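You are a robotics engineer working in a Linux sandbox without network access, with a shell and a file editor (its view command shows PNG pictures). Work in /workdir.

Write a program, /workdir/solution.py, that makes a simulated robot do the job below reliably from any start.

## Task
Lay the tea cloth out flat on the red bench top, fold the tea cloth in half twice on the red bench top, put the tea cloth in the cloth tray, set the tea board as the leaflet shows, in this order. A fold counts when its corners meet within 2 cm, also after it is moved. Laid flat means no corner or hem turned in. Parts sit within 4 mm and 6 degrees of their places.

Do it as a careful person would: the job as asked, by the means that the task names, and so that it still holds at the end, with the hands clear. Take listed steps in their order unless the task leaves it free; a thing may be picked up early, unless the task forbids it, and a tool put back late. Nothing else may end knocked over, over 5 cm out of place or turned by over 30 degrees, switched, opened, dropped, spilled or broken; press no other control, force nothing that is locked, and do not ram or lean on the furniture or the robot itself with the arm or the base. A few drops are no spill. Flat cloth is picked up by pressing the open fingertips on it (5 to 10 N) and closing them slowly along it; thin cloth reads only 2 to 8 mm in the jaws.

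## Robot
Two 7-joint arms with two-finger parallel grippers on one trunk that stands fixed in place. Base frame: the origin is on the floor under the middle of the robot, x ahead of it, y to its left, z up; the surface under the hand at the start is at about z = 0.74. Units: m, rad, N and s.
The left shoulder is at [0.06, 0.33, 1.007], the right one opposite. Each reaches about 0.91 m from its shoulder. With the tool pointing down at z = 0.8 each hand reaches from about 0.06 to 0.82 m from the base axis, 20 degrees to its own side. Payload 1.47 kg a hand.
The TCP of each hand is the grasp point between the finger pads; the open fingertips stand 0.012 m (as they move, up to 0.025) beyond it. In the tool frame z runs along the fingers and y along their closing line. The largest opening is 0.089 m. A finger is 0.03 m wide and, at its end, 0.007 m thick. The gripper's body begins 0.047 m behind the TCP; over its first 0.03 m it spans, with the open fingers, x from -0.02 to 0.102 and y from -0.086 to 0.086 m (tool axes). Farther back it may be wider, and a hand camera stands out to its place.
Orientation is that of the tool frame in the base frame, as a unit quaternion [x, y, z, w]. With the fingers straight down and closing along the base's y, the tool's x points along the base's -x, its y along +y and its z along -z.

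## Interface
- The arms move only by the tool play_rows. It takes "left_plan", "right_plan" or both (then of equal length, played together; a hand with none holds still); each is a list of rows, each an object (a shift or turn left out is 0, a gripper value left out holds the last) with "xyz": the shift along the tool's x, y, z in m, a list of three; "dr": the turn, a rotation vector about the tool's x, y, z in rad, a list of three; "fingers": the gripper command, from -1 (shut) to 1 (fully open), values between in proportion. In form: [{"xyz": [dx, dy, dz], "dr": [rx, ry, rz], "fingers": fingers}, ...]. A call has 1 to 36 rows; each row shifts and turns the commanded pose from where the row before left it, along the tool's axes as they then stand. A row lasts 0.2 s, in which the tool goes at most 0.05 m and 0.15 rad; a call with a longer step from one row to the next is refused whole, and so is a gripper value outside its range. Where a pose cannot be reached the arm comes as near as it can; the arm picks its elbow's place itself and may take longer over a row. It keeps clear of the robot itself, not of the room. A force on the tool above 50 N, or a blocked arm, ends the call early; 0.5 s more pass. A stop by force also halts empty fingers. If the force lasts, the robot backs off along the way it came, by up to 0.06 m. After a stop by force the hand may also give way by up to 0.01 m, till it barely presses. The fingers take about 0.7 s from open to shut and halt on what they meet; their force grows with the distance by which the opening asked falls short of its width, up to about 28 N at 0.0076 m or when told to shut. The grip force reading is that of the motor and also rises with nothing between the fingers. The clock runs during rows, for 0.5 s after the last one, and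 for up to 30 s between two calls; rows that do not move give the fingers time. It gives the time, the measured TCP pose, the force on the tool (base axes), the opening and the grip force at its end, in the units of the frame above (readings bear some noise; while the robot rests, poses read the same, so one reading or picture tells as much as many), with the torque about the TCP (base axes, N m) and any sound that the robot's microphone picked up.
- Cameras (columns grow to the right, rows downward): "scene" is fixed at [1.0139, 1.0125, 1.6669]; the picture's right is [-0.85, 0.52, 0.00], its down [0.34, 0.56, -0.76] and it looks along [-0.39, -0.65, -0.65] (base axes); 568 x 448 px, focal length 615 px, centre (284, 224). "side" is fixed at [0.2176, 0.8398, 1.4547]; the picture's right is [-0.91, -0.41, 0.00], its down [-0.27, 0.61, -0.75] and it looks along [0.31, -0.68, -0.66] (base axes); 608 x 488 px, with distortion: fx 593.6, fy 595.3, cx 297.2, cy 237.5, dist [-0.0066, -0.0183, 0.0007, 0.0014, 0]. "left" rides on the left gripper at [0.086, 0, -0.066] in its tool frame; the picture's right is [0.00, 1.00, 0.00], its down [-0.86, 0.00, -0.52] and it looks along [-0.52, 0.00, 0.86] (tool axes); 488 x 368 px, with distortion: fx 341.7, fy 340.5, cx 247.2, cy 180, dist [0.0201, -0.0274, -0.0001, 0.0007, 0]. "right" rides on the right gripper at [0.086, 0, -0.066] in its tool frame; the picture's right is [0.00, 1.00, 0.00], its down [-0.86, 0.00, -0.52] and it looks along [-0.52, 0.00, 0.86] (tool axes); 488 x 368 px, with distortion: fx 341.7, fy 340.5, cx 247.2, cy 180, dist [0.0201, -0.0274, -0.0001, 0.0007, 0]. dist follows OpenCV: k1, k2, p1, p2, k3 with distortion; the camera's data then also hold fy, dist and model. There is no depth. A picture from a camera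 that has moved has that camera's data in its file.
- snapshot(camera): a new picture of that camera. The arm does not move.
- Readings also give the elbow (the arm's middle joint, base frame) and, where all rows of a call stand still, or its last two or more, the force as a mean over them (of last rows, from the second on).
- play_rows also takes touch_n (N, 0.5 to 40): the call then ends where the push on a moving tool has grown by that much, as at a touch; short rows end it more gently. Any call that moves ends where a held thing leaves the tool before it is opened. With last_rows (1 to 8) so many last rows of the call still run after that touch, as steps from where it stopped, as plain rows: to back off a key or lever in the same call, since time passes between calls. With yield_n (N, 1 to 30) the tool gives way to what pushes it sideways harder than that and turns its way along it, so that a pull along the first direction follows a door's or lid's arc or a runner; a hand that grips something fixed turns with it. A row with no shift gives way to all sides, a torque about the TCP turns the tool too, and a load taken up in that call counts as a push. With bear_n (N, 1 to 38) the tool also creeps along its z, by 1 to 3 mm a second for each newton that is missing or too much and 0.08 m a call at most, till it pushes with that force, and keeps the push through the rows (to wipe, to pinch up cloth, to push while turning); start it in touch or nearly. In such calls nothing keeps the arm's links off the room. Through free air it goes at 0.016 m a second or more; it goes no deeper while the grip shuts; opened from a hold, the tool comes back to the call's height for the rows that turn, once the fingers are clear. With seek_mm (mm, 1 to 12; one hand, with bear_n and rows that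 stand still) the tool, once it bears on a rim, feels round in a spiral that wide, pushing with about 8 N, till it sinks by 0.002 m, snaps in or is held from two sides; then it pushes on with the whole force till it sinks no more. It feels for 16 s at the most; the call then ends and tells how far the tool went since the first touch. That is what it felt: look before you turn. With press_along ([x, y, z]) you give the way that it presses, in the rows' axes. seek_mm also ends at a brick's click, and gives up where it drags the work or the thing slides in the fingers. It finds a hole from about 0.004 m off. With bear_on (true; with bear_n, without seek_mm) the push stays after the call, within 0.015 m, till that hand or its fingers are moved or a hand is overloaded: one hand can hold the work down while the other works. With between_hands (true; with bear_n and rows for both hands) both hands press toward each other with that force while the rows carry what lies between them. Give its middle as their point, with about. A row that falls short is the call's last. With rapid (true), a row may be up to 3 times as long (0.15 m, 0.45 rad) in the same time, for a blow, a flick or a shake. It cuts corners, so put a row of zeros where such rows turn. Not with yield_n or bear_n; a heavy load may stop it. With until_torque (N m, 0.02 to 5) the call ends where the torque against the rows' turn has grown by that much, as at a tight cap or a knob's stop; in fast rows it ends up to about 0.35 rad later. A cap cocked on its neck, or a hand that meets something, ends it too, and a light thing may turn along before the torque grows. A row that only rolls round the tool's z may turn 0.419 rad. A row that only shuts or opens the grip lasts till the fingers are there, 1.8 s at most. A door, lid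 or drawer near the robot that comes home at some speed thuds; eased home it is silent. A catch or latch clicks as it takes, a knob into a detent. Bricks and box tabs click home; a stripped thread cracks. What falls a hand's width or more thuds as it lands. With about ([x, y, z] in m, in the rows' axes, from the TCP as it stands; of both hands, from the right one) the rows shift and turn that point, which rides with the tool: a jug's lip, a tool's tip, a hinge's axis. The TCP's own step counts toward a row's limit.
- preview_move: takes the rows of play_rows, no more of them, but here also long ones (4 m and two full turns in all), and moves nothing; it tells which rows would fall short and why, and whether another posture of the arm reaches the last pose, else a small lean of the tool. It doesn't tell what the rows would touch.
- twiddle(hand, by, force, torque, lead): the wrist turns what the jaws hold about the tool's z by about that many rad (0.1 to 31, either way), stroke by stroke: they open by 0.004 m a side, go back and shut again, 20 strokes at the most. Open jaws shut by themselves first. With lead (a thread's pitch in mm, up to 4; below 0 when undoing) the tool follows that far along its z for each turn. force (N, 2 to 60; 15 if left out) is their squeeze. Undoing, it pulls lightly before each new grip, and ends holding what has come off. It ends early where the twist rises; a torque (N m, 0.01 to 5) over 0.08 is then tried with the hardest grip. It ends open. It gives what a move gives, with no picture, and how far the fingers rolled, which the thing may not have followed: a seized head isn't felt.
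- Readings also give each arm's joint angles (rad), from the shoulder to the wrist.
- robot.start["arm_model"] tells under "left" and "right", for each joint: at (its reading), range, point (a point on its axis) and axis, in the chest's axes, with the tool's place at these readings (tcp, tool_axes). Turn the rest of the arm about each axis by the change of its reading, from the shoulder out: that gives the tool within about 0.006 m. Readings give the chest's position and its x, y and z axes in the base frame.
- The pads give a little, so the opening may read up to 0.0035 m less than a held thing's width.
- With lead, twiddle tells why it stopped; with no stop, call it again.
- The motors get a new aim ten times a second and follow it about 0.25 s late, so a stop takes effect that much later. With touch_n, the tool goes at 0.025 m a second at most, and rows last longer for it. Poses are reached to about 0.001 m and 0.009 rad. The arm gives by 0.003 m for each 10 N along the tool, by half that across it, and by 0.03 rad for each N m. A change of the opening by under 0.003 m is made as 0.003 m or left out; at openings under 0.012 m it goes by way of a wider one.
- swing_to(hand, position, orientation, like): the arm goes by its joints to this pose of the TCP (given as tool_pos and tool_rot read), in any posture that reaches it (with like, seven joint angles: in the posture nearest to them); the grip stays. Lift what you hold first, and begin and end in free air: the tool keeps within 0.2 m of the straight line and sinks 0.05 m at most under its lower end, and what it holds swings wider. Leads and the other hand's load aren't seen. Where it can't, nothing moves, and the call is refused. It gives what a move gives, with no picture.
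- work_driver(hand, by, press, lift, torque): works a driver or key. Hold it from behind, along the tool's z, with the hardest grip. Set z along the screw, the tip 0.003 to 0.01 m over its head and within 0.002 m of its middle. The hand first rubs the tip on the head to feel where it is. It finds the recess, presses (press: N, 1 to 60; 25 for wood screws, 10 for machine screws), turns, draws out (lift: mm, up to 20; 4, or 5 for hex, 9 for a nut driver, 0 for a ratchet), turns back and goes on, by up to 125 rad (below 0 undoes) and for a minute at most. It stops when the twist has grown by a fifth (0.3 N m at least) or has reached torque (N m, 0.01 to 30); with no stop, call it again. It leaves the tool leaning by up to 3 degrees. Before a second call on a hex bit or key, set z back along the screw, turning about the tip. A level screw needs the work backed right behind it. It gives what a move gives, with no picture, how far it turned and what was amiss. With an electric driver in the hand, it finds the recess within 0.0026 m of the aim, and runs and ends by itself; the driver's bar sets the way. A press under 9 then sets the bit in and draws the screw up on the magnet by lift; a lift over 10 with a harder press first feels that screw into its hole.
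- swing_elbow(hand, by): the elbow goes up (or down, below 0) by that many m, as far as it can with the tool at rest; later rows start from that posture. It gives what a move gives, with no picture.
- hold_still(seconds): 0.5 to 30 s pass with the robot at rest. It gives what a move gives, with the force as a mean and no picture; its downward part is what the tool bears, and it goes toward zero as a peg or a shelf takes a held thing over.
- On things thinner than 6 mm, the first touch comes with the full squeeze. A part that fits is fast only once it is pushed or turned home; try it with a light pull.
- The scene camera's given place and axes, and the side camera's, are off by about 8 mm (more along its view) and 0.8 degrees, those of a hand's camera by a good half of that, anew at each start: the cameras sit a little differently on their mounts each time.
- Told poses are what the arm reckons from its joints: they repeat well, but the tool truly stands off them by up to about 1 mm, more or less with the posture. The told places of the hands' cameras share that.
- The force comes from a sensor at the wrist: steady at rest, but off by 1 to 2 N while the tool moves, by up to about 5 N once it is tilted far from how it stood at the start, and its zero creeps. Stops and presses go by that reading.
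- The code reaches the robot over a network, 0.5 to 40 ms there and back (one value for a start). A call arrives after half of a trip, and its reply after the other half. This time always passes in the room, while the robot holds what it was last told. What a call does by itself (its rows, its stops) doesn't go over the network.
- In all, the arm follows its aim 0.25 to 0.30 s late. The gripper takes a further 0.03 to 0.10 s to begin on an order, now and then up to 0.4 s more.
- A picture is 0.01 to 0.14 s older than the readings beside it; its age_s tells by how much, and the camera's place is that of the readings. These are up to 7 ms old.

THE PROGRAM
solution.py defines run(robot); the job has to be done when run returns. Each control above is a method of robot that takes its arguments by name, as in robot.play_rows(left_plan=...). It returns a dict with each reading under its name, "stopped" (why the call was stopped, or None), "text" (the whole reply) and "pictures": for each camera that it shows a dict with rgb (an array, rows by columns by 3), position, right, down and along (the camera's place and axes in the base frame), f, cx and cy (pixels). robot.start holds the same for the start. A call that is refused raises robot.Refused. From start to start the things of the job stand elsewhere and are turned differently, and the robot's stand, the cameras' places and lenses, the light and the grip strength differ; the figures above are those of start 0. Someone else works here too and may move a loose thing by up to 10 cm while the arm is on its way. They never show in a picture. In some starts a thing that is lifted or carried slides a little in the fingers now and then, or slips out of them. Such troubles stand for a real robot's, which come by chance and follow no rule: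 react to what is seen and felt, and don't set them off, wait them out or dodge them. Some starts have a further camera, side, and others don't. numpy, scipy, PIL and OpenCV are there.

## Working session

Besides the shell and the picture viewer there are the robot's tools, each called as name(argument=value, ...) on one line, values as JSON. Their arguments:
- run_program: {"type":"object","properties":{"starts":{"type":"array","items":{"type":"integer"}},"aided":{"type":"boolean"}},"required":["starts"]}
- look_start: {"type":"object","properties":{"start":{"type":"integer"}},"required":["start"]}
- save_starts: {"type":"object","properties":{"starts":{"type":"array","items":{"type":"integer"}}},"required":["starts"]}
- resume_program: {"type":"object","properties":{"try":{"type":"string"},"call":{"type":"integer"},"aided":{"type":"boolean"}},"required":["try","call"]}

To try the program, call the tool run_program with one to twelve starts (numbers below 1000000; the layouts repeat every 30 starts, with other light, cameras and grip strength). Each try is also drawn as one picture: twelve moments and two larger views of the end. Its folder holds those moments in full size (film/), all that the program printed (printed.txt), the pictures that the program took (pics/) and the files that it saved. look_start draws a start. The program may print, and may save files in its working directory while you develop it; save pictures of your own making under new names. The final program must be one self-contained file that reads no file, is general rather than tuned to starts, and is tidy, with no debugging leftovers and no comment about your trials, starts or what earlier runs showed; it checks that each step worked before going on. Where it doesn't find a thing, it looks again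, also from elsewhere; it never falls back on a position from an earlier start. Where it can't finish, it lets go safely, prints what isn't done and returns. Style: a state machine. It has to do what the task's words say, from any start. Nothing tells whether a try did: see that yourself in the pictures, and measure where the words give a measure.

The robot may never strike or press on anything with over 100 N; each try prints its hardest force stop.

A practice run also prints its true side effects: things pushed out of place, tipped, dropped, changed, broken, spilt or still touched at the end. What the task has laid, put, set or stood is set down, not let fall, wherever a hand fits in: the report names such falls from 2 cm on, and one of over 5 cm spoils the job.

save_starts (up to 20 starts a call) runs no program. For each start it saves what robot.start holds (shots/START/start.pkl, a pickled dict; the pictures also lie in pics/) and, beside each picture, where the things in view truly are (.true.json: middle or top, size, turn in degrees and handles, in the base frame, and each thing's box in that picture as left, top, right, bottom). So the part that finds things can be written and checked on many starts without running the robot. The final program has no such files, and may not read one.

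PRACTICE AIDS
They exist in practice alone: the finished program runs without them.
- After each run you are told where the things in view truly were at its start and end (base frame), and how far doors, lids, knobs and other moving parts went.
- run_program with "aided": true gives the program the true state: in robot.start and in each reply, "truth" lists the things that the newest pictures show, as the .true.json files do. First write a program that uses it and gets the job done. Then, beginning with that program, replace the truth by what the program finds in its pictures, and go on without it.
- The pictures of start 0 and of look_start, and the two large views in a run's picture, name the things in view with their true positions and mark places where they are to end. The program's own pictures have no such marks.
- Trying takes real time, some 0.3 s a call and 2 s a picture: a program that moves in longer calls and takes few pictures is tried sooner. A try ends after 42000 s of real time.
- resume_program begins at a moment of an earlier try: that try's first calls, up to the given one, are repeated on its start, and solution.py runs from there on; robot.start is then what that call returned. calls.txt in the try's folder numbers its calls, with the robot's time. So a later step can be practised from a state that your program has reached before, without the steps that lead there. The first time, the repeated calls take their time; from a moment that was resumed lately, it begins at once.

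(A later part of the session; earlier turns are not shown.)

```bash
cd /workdir; wc dev/m_*.py dev/x_dbg.py dev/head.py; cat dev/mk.sh; cat dev/e30.py
```

```text
   138    743   6943 dev/m_arm.py
   355   2699  21624 dev/m_bench.py
   830   5706  46439 dev/m_cloth.py
   147    779   5512 dev/m_geo.py
   242   1084  10687 dev/m_job.py
   271   1897  15610 dev/m_parts.py
   101    622   5110 dev/m_view.py
   143   1216   9782 dev/x_dbg.py
    11     92    773 dev/head.py
  2238  14838 122480 total
#!/bin/bash
cd /workdir/dev; cat head.py m_geo.py m_arm.py m_view.py m_bench.py m_parts.py m_cloth.py m_job.py x_dbg.py "$@" > ../solution.py; python3 -m py_compile ../solution.py && rm -rf ../__pycache__
python3 /workdir/dev/names.py
STOP_AT, RESUME, CAP, CORNER_SHOTS, RESUMED_STOP = (), {'fold': 'judge'}, 1700, False, ('survey', 'take_up')
```

```bash
cd /workdir; cat dev/m_job.py dev/x_dbg.py
```

```text
class Job:
    """The state machine. Each state is a method that returns the name of the next one."""

    STEPS = ("lay the cloth flat", "fold the cloth twice", "put the cloth in the tray", "set the tea board")
    STATES = {  # how often a state may be entered, and the state that follows if it goes wrong
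        "wake": (3, "wake"), "clear": (30, "survey"), "survey": (20, "survey"), "shift_heap": (4, "survey"),
        "judge": (250, "survey"), "slide_heap": (30, "judge"), "draw_hem": (40, "judge"), "lay_anew": (40, "judge"),
        "tow": (70, "judge"), "smooth": (50, "judge"), "sweep": (40, "judge"), "turn_over": (12, "judge"),
        "take_up": (9, "judge"), "hang": (45, "judge"), "open_kite": (36, "judge"),
        "fold": (7, "judge"), "stow": (9, "survey"), "judge_tray": (10, "survey"), "set_board": (50, "survey")}
    MEANS = {  # from how large a share of the cloth on which means are tried in turn, while none gets it further
        0.8: "smooth tow tow sweep smooth tow sweep turn_over smooth lay_anew tow sweep",
        0.6: "tow lay_anew tow tow lay_anew turn_over draw_hem lay_anew",
        0.0: "lay_anew draw_hem lay_anew draw_hem lay_anew draw_hem lay_anew"}

    def __init__(self, robot):
        self.arms = Arms(robot)
        self.bench = Bench(self.arms)
        self.parts = Parts(self.arms, self.bench)
        self.spreader = Spreader(self.arms, self.bench)
        self.folder = Folder(self.arms, self.bench)
        self.done, self.tries = 0, Counter()
        self.cloth_at = self.sight = self.holder = self.length = None
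        self.start_afresh(0.0)

    def start_afresh(self, share):
        """Forgets which means were tried, as the cloth lies in a new way."""
        self.best_share, self.lately, self.towed = share, Counter(), []

    def work(self):
        state = "wake"
        state = dbg(restore, self, state)
        while state:
            dbg(enter, self, state)
            most, fallback = self.STATES[state]
            self.tries[state] += 1
            self.lately[state] += 1
            if self.tries[state] > most:
                break
            try:
                state = getattr(self, state)()
            except (Trouble, ValueError) as trouble:
                print("%s: %s" % (state, trouble))
                dbg(trouble_log, self, trouble)
                self.let_go()
                state = fallback
        self.let_go()
        if self.done < len(self.STEPS):
            print("Not done: " + ", ".join(self.STEPS[self.done:]))

    def let_go(self):
        """Frees both hands and takes them to their places of rest."""
        for _ in range(3):
            try:
                if self.bench.zone is not None:
                    self.spreader.let_go()
                self.arms.park(HANDS)
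                return
            except Trouble as trouble:
                dbg(log, "TROUBLE in let_go", trouble)
                print("letting go: %s" % trouble)
                self.arms.untangle()

    def wake(self):
        for hand in HANDS:
            self.arms.swing(hand, HOME[hand])
        self.bench.survey()
        self.bench.calibrate()
        self.bench.choose_zone()
        dbg(log, "zone", self.bench.zone, "near", self.bench.near, "far", self.bench.far, "parts", len(self.bench.loose))
        return "clear"

    def survey(self):
        self.bench.survey()
        return "set_board" if self.done >= 3 else "clear"

    def clear(self):
        """Moves one part out of the way of the cloth."""
        bench = self.bench

        def cost(places):
            return (norm(places - part.at) + 0.4 * (reach("left", places) > 0.68) + 9 * (bench.tray.distance(places) < 0.1)
                    + np.where(bench.out_of_way(places) > 0.012, 0, np.inf))

        blocking = sorted((part for part in bench.loose if bench.out_of_way(part.at) < 0), key=lambda part: -bench.out_of_way(part.at))
        for part in blocking:
            if self.parts.move_aside(part, cost):
                return "clear"
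        for hand in HANDS:
            self.parts.retire(hand)
        self.cloth_at = bench.heap_middle()
        if self.cloth_at is None:
            return "judge_tray"
        bench.clutter &= ~bench.heap
        hidden = len(bench.loose) < len(SEATS) and not self.tries["judge"] and not self.tries["shift_heap"]
        return "shift_heap" if hidden or blocking and self.tries["shift_heap"] < 3 else "judge"

    def shift_heap(self):
        """Takes the cloth off parts that it hides or hems in."""
        sight = self.spreader.look("left", self.cloth_at, 0.45)
        self.arms.park(["left"])
        self.spreader.shift_heap(sight)
        return "survey"

    def judge(self):
        """Looks how the cloth lies, and picks the means to get it flat."""
        sight = self.sight = self.spreader.look("left", self.cloth_at, 0.53)
        self.arms.park(["left"])
        self.cloth_at, share = sight.centre, sight.open_share()
        if sight.is_stack():
            return "stow" if self.done == 2 else "take_up"
        if not self.best_share - 0.2 < share < self.best_share + 0.03:
            self.start_afresh(share)
        if norm(sight.centre - self.bench.zone) > TOW_RANGE + 0.02 and self.lately["slide_heap"] < 2:
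            return "slide_heap"
        self.done = int(sight.is_flat())
        if self.done:
            return "fold" if share > 0.99 or self.lately["smooth"] > 1 else "smooth"
        sharp = share > 0.8 and sight.cuts.max() < BLUNT and self.lately["smooth"] < 2
        barred = {"smooth": sight.cuts.max() > 0.07, "tow": sharp, "sweep": sharp or sight.cuts.max() > 0.07,
                  "lay_anew": not self.spreader.hem_grips(sight), "turn_over": not self.spreader.hem_grips(sight, [-1])}
        due = Counter()
        for state in next(means for least, means in self.MEANS.items() if share > least).split():
            due[state] += 1
            if self.lately[state] < due[state] and not barred.get(state):
                return state
        return "take_up"

    def slide_heap(self):
        if self.spreader.slide_heap(self.sight):
            self.cloth_at = self.bench.zone
        return "judge"

    def draw_hem(self):
        if self.spreader.draw_hem(self.sight, self.lately["draw_hem"] - 1):
            self.cloth_at = self.bench.zone
        return "judge"

    def tow(self):
        way = self.spreader.tow(self.sight, self.towed)
        if way is not None:
            self.towed.append(way)
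            self.cloth_at = self.bench.zone
        return "judge"

    def take_up(self):
        self.start_afresh(0.0)
        self.done, self.length, self.cloth_at = 0, 0.0, self.bench.zone
        self.holder = self.spreader.take_up(self.sight, 2.4 * self.tries["take_up"])
        return "hang"

    def hang(self):
        """Passes the cloth from hand to hand by its lowest tip, till it hangs from a corner."""
        tip = self.spreader.hanging_tip(self.holder, 0.43 if self.length else 0.35)
        self.length = -tip[2]
        if self.length > 0.315:
            return "open_kite"
        if self.lately["hang"] > 4:
            raise Trouble("the cloth does not come to hang from a corner")
        self.holder = self.spreader.take_tip(self.holder, tip)
        return "hang"

    def open_kite(self):
        before = self.lately["open_kite"] - 1
        if before == 3:
            raise Trouble("the cloth does not open from this corner")
        opened = self.spreader.open_kite(self.holder, self.length, PI * (before % 2), 0.1 if before < 2 else 0)
        return "judge" if opened else "open_kite"

    def lay_anew(self):
        self.cloth_at = self.bench.zone
        options = self.spreader.hem_grips(self.sight)
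        self.spreader.lay_anew(*options[(self.lately["lay_anew"] - 1) % len(options)])
        return "judge"

    def turn_over(self):
        self.start_afresh(0.0)
        self.cloth_at = self.bench.zone
        self.spreader.turn_over(self.spreader.hem_grips(self.sight, [-1])[0][0])
        return "judge"

    def smooth(self):
        self.spreader.smooth(self.sight, False)
        return "judge"

    def sweep(self):
        self.spreader.smooth(self.sight, True)
        return "judge"

    def fold(self):
        self.start_afresh(0.0)
        self.cloth_at = self.folder.fold_second(self.folder.fold_first(self.sight))
        sight = self.folder.look("left", self.cloth_at, 0.35, 0.008)
        dbg(corner_shots, self, sight, "bench")
        if not sight.is_stack():
            raise Trouble("the folds are not clean")
        self.done = 2
        return "stow"

    def stow(self):
        """Draws the folded cloth into the tray, unless a part has to be moved out of its way first."""
        bench = self.bench
        bench.find_tray()
        sight = self.folder.look("left", self.cloth_at, 0.35, 0.008)
        self.cloth_at = sight.centre
        if not sight.is_stack():
            raise Trouble("the folds are not clean")
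        tail, edge = sight.middles[np.argsort(sight.middles[:, 0])[[0, -1]]]
        bench.track = bench.tow_track(tail, angle_of(edge - tail), 10)
        if self.lately["stow"] == 1 and any(bench.off_track(part.at) < -0.02 for part in bench.loose):
            self.arms.park(["left"])
            return "survey"
        self.folder.stow(edge, *bench.track)
        return "judge_tray"

    def judge_tray(self):
        """Looks whether the cloth lies in the tray as it was folded; if not, it is taken out again."""
        tray = self.bench.tray
        self.sight = self.folder.look("left", tray.centre, 0.35, 0.013, tray)
        dbg(corner_shots, self, self.sight, "tray")
        self.arms.park(["left"])
        if self.done < 2 or not self.sight.is_stack() or tray.distance(self.sight.edge).max() > 0:
            return "take_up"
        self.done = 3
        return "survey"

    def set_board(self):
        """Checks the board, and brings the next part of the leaflet nearer to it or sets it."""
        bench = self.bench
        view = self.parts.review_board()
        seat = next((seat for seat in SEATS if seat not in bench.seated), None)
        if seat is None:
            self.done = 4
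            return None
        bench.loose = [part for part in bench.loose if not part.base]
        bench.loose += self.parts.strays(view, seat)
        parts = sorted((part for part in bench.loose if part.kind is seat.kind), key=lambda part: (-part.base, norm(part.at - bench.board.centre)))
        if not parts:
            raise Trouble("the %s is not in view" % seat.kind.name)
        if not self.parts.bring_near(parts[0], seat):
            self.parts.seat(parts[0], seat)
        return "set_board"
NAME = {'tasting cup': 'cup', 'brewing pot': 'pot', 'tea strainer': 'strainer', 'pot lid': 'lid', 'leaf caddy': 'caddy'}
def dbg(f, *args): return f(*args)
def save_o(im):
    save_o.n += 1; cv2.imwrite('o%02d.png' % save_o.n, im)
save_o.n = 0
def cl(a):
    t = truth(a.shot, 'tea cloth')
    if t: log('   cloth', np.array(t[0]['own_corners']).tolist(), 'open', t[0]['lies_open'], 'top', t[0]['top_z'])
    return np.array(t[0]['own_corners']) if t else None
def st(a, tag, hs=HANDS):
    l = a.last
    log('  ', tag, *[f"| {h[0]} {a.tip(h)} w{l[h+'_width']}" for h in hs], (l['stopped'] or '')[:20])
def scene(a):
    a.shot = a.robot.snapshot(camera='scene'); return cl(a)
def true_part(a, kind, at):
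    T = [t for t in a.shot.get('truth', []) if NAME.get(t['name']) == kind.name]
    return min(T, key=lambda t: norm(np.array(t['centre'][:2]) - at)) if T else None
def part_error(a, part, tag, fresh=False):
    if fresh: save_o(a.view('left' if a.pose('left')[2] < 1 else 'right').rgb[..., ::-1])
    t = true_part(a, part.kind, part.at)
    if not fresh and (not t or norm(part.at - t['centre'][:2]) < 0.002): return
    log(' ', part.kind.name, part.at, tag, t and (np.round(1000 * (part.at - t['centre'][:2]), 1), t['tilt'], t['foot_top_z']), 't', a.last['time'])
def held_error(a, part, at):
    v = a.view('left'); t = true_part(a, part.kind, at); save_o(v.rgb[..., ::-1])
    pickle.dump((v.__dict__, part.kind.name, at, a.pose('left'), a.shot.get('truth')), open('held%02d.pkl' % save_o.n, 'wb'))
    log('   held', t and (np.round(1000 * (t['centre'][:2] - at), 1), t['tilt'], t['foot_top_z']), 'q', np.round(a.last['left_joint angles'], 1))
def show_sight(self, v, s, G):
    a = self.arms; t = truth(a.shot, 'tea cloth'); C = np.array(t[0]['own_corners']) if t else None
    pickle.dump((v.__dict__, G.low, t), open('sight%02d.pkl' % (save_o.n + 1), 'wb'))
    im = v.plan(G, BENCH_Z + 0.002)[0][::-1, ::-1, ::-1].copy()
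    def px(p): return tuple(np.round(np.array(G.shape) - 1 - (p[:2] - G.low) / G.cell).astype(int)[::-1].tolist())
    for k in s.corners:
        for e, l in k.hems: cv2.line(im, px(k.at), px(k.at + e * l), (0, 255, 0) if k.skew < 0.22 else (255, 128, 0), 1)
    if C is not None:
        for k, q in enumerate(C): cv2.circle(im, px(q), 4, (0, 255, 255), 1); cv2.putText(im, str(k), px(q + 0.005), 0, 0.5, (0, 255, 255), 1)
        t = truth(a.shot, 'tea cloth')[0]
        cv2.putText(im, 'open %.2f top %.3f A %.2f' % (t['lies_open'], t['top_z'], s.area / .295 ** 2), (5, 390), 0, 0.6, (0, 255, 255), 1)
    mm = lambda x: np.round(1000 * np.asarray(x)).astype(int)
    save_o(im); log('  o%d' % save_o.n, 'sides', mm(s.sides), 'area %.3f' % (s.area / .295 ** 2), 'cuts', mm(s.cuts), 'dent', mm(s.dent()), 'true', C is not None and (t['lies_open'], mm(norm(C - np.roll(C, 1, 0))), mm(norm(C[:2] - C[2:]))))
    if C is not None and norm(C - C[0]).max() < 0.08: spread(a, '     ')
def check_tip(self, views, tip):
    a = self.arms; t = truth(a.shot, 'tea cloth'); C = np.array(t[0]['own_corners']) if t else None
    check_tip.n += 1
    pickle.dump(([(v.__dict__, p) for v, p in views], tip, C, self.bench.zone), open('tip%d.pkl' % check_tip.n, 'wb'))
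    if C is None or tip is None: return tip
    p = views[-1][1]; C = (C - hung_at(p, np.zeros(3))) @ Rot.from_euler('z', p[3]).as_matrix(); c = C[np.argmin(norm(C - tip))]; log('tip', tip, 'err', tip - c, 'depths', np.sort(-C[:, 2]))
    return tip
check_tip.n = 0
def pick_pairs(self, sight, pairs, skip):
    t = truth(self.arms.shot, 'tea cloth') if hasattr(self.arms, 'shot') else None
    if not t: return pairs
    C = np.array(t[0]['own_corners'])[:, :2]
    log('pairs', skip, [['%d/%d' % (np.argmin(norm(C - c)), 1000 * norm(C - c).min()) for c in p] for p in pairs])
    return pairs
def stow_depth(d): return d
def fold_path(path, length): return path
def variant():
    f = '/workdir/dev/variant.txt'; n = int(open(f).read())
    if 'runs' in os.getcwd(): open(f, 'w').write(str(n + 1))
    log('variant', n); return n
def spread(a, tag=''):
    t = truth(a.shot, 'tea cloth')
    if not t: return log(tag, 'not seen')
    C = np.array(t[0]['own_corners']); D = C[:, None] - C[None]
    log(tag, 'max2d %.0f max3d %.0f' % (1000 * norm(D[..., :2]).max(), 1000 * norm(D).max()), np.round(1000 * (C - [*C.mean(0)[:2], .74])).astype(int).tolist(), 'top', t[0]['top_z'])
def side_shot(a, h, tag=''):
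    v = a.view(h); spread(a, tag); save_o(cv2.resize(v.rgb[:300, 60:428, ::-1], (400, 326)))
def top_shot(a, h, p, tag='', d=0.3):
    a.move({h: view_pose(above(p, 0), d, PI, hand=h)}, width=OPEN); v = a.view(h); spread(a, tag)
    G = Grid(np.asarray(p) - 0.13, np.asarray(p) + 0.13, 0.0008); im = v.plan(G, BENCH_Z + 0.005)[0][::-1, ::-1, ::-1].copy()
    for t in truth(a.shot, 'tea cloth'):
        for k, q in enumerate(np.array(t['own_corners'])):
            q = v.ground(v.project(q), BENCH_Z + 0.005); px = tuple(np.round(np.array(G.shape) - 1 - (q[:2] - G.low) / G.cell).astype(int)[::-1].tolist())
            cv2.circle(im, px, 2, (0, 255, 255), -1); cv2.putText(im, str(k), (px[0] + 3, px[1] - 3), 0, 0.4, (0, 255, 255), 1)
    save_o(im); return v
def scene_spread(a, tag):
    a.shot = a.robot.snapshot(camera='scene'); spread(a, tag)
def trouble_log(job, e):
    a = job.arms; log('TROUBLE', e, a.pose('left')[:3], a.pose('right')[:3], 'call', a.robot.n)
    if not isinstance(e, Trouble):
        import traceback; log(traceback.format_exc()[-700:])
def save_board(P, v):
    pickle.dump((v.__dict__, tuple(P.bench.board), P.arms.shot.get('truth')), open('board%02d.pkl' % len(P.bench.seated), 'wb'))
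def corner_shots(job, sight, tag):
    a = job.arms; t = truth(a.shot, 'tea cloth')
    if not t or not CORNER_SHOTS: return
    C = np.array(t[0]['own_corners']); c = sight.quad[np.argmin(norm(sight.quad - C.mean(0)[:2]))]; out = []
    for turn in (0, 0.6, -0.6):
        yaw = angle_of(sight.centre - c) + turn; p = view_pose(above(c, 0.008), 0.17, yaw, -0.2 if turn else 0.3)
        if in_reach('left', p) and job.bench.gaps([p], OPEN)[0] > 0.02:
            a.move({'left': [a.pose('left') * [1, 1, 0, 1, 1, 1] + [0, 0, 1, 0, 0, 0], p * [1, 1, 0, 1, 1, 1] + [0, 0, 1, 0, 0, 0], p]}); v = a.view('left'); out.append((v.__dict__, truth(a.shot, 'tea cloth')))
    a.move({'left': a.pose('left') * [1, 1, 0, 1, 1, 1] + [0, 0, 1.03, 0, 0, 0]})
    pickle.dump((out, sight.quad, C), open('corner_%s%02d.pkl' % (tag, save_o.n), 'wb'))
class Counted:
    """Counts the calls, so that the log names resume points."""
    def __init__(self, robot): self.robot, self.start, self.Refused, self.n = robot, robot.start, robot.Refused, 0
    def __getattr__(self, name):
        def call(**k):
            self.n += 1
            r = getattr(self.robot, name)(**k)
            if 'right_elbow' in r and r['right_elbow'][1] < -0.47: log('ELBOW', self.n, np.array(r['right_elbow']), np.array(r['right_joint angles'][:3]), np.array(r['right_tool_pos']))
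            return r
        return call
def flat_state(x):
    if isinstance(x, Part): return ('Part', x.kind.name, x.at, x.base)
    if isinstance(x, Box): return ('Box',) + tuple(x)
    if isinstance(x, list): return [flat_state(y) for y in x]
    if isinstance(x, dict): return {SEATS.index(k): flat_state(y) for k, y in x.items()}
    return x
def full_state(x):
    if isinstance(x, list): return [full_state(y) for y in x]
    if isinstance(x, dict): return {SEATS[k]: full_state(y) for k, y in x.items()}
    if isinstance(x, tuple) and not isinstance(x[0], str): return x
    if isinstance(x, tuple) and x[0] == 'Part': return Part([k for k in KINDS if k.name == x[1]][0], *x[2:])
    if isinstance(x, tuple) and x[0] == 'Box': return Box(*x[1:])
    return x
def enter(job, state):
    import time
    a = job.arms; log('>', state, 'call', a.robot.n, 't', a.last['time'], 'wall', int(time.time() - enter.t0))
    keep = {k: v for k, v in job.__dict__.items() if isinstance(v, (str, int, float, np.ndarray, dict))}
    pickle.dump((state, a.robot.n, a.mounts, a.rest, {k: flat_state(v) for k, v in job.bench.__dict__.items() if k != 'arms'}, keep), open('state%.1f.pkl' % a.last['time'], 'wb'))
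    if state in STOP_AT or a.last['time'] - enter.__dict__.setdefault('s0', a.last['time']) > CAP: raise SystemExit
import time, glob
enter.t0 = time.time(); log('clock', time.strftime('%H:%M:%S'))
def restore(job, state):
    t = job.arms.last['time']
    if t < 1: return state
    F = sorted(glob.glob('/workdir/runs/*_start%d/state*.pkl' % START), key=lambda f: (round(abs(float(f.split('state')[-1][:-4]) - t), 1), f))
    state, job.arms.robot.n, job.arms.mounts, job.arms.rest, B, keep = pickle.load(open(F[0], 'rb')); log('restored', F[0], t)
    job.bench.__dict__.update({k: full_state(v) for k, v in B.items()}); job.__dict__.update(keep); job.tries = Counter(take_up=1); job.lately = Counter(); job.bench.seated = job.bench.seated or {}; job.bench.__dict__.setdefault('track', job.bench.tow_track(job.bench.fold + [-0.129, 0.074], 0, 1))
    global STOP_AT; STOP_AT = RESUMED_STOP
    return RESUME.get(state, state)
def run(robot):
    try: Job(Counted(robot)).work()
    except SystemExit: pass
    except Exception:
        import traceback; log(traceback.format_exc()[-900:])
def stow_profile(to_go, h, l): return h, l
def stow_moves(self, poses, to_go): self.arms.move({'left': poses[1:]}, step=0.02)
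def right_shot(a, p, tag, yaw=1.0, d=0.3):
    a.move({'right': view_pose(above(p, 0.01), d, yaw, -0.45, 'right')}, width=OPEN); v = a.view('right'); spread(a, tag)
    c = v.project(above(p, 0.01)).astype(int).clip([130, 100], [358, 268]); save_o(cv2.resize(v.rgb[c[1] - 100:c[1] + 100, c[0] - 130:c[0] + 130, ::-1], (520, 400), interpolation=cv2.INTER_CUBIC))
def tow_sides(b): return range(4)
```

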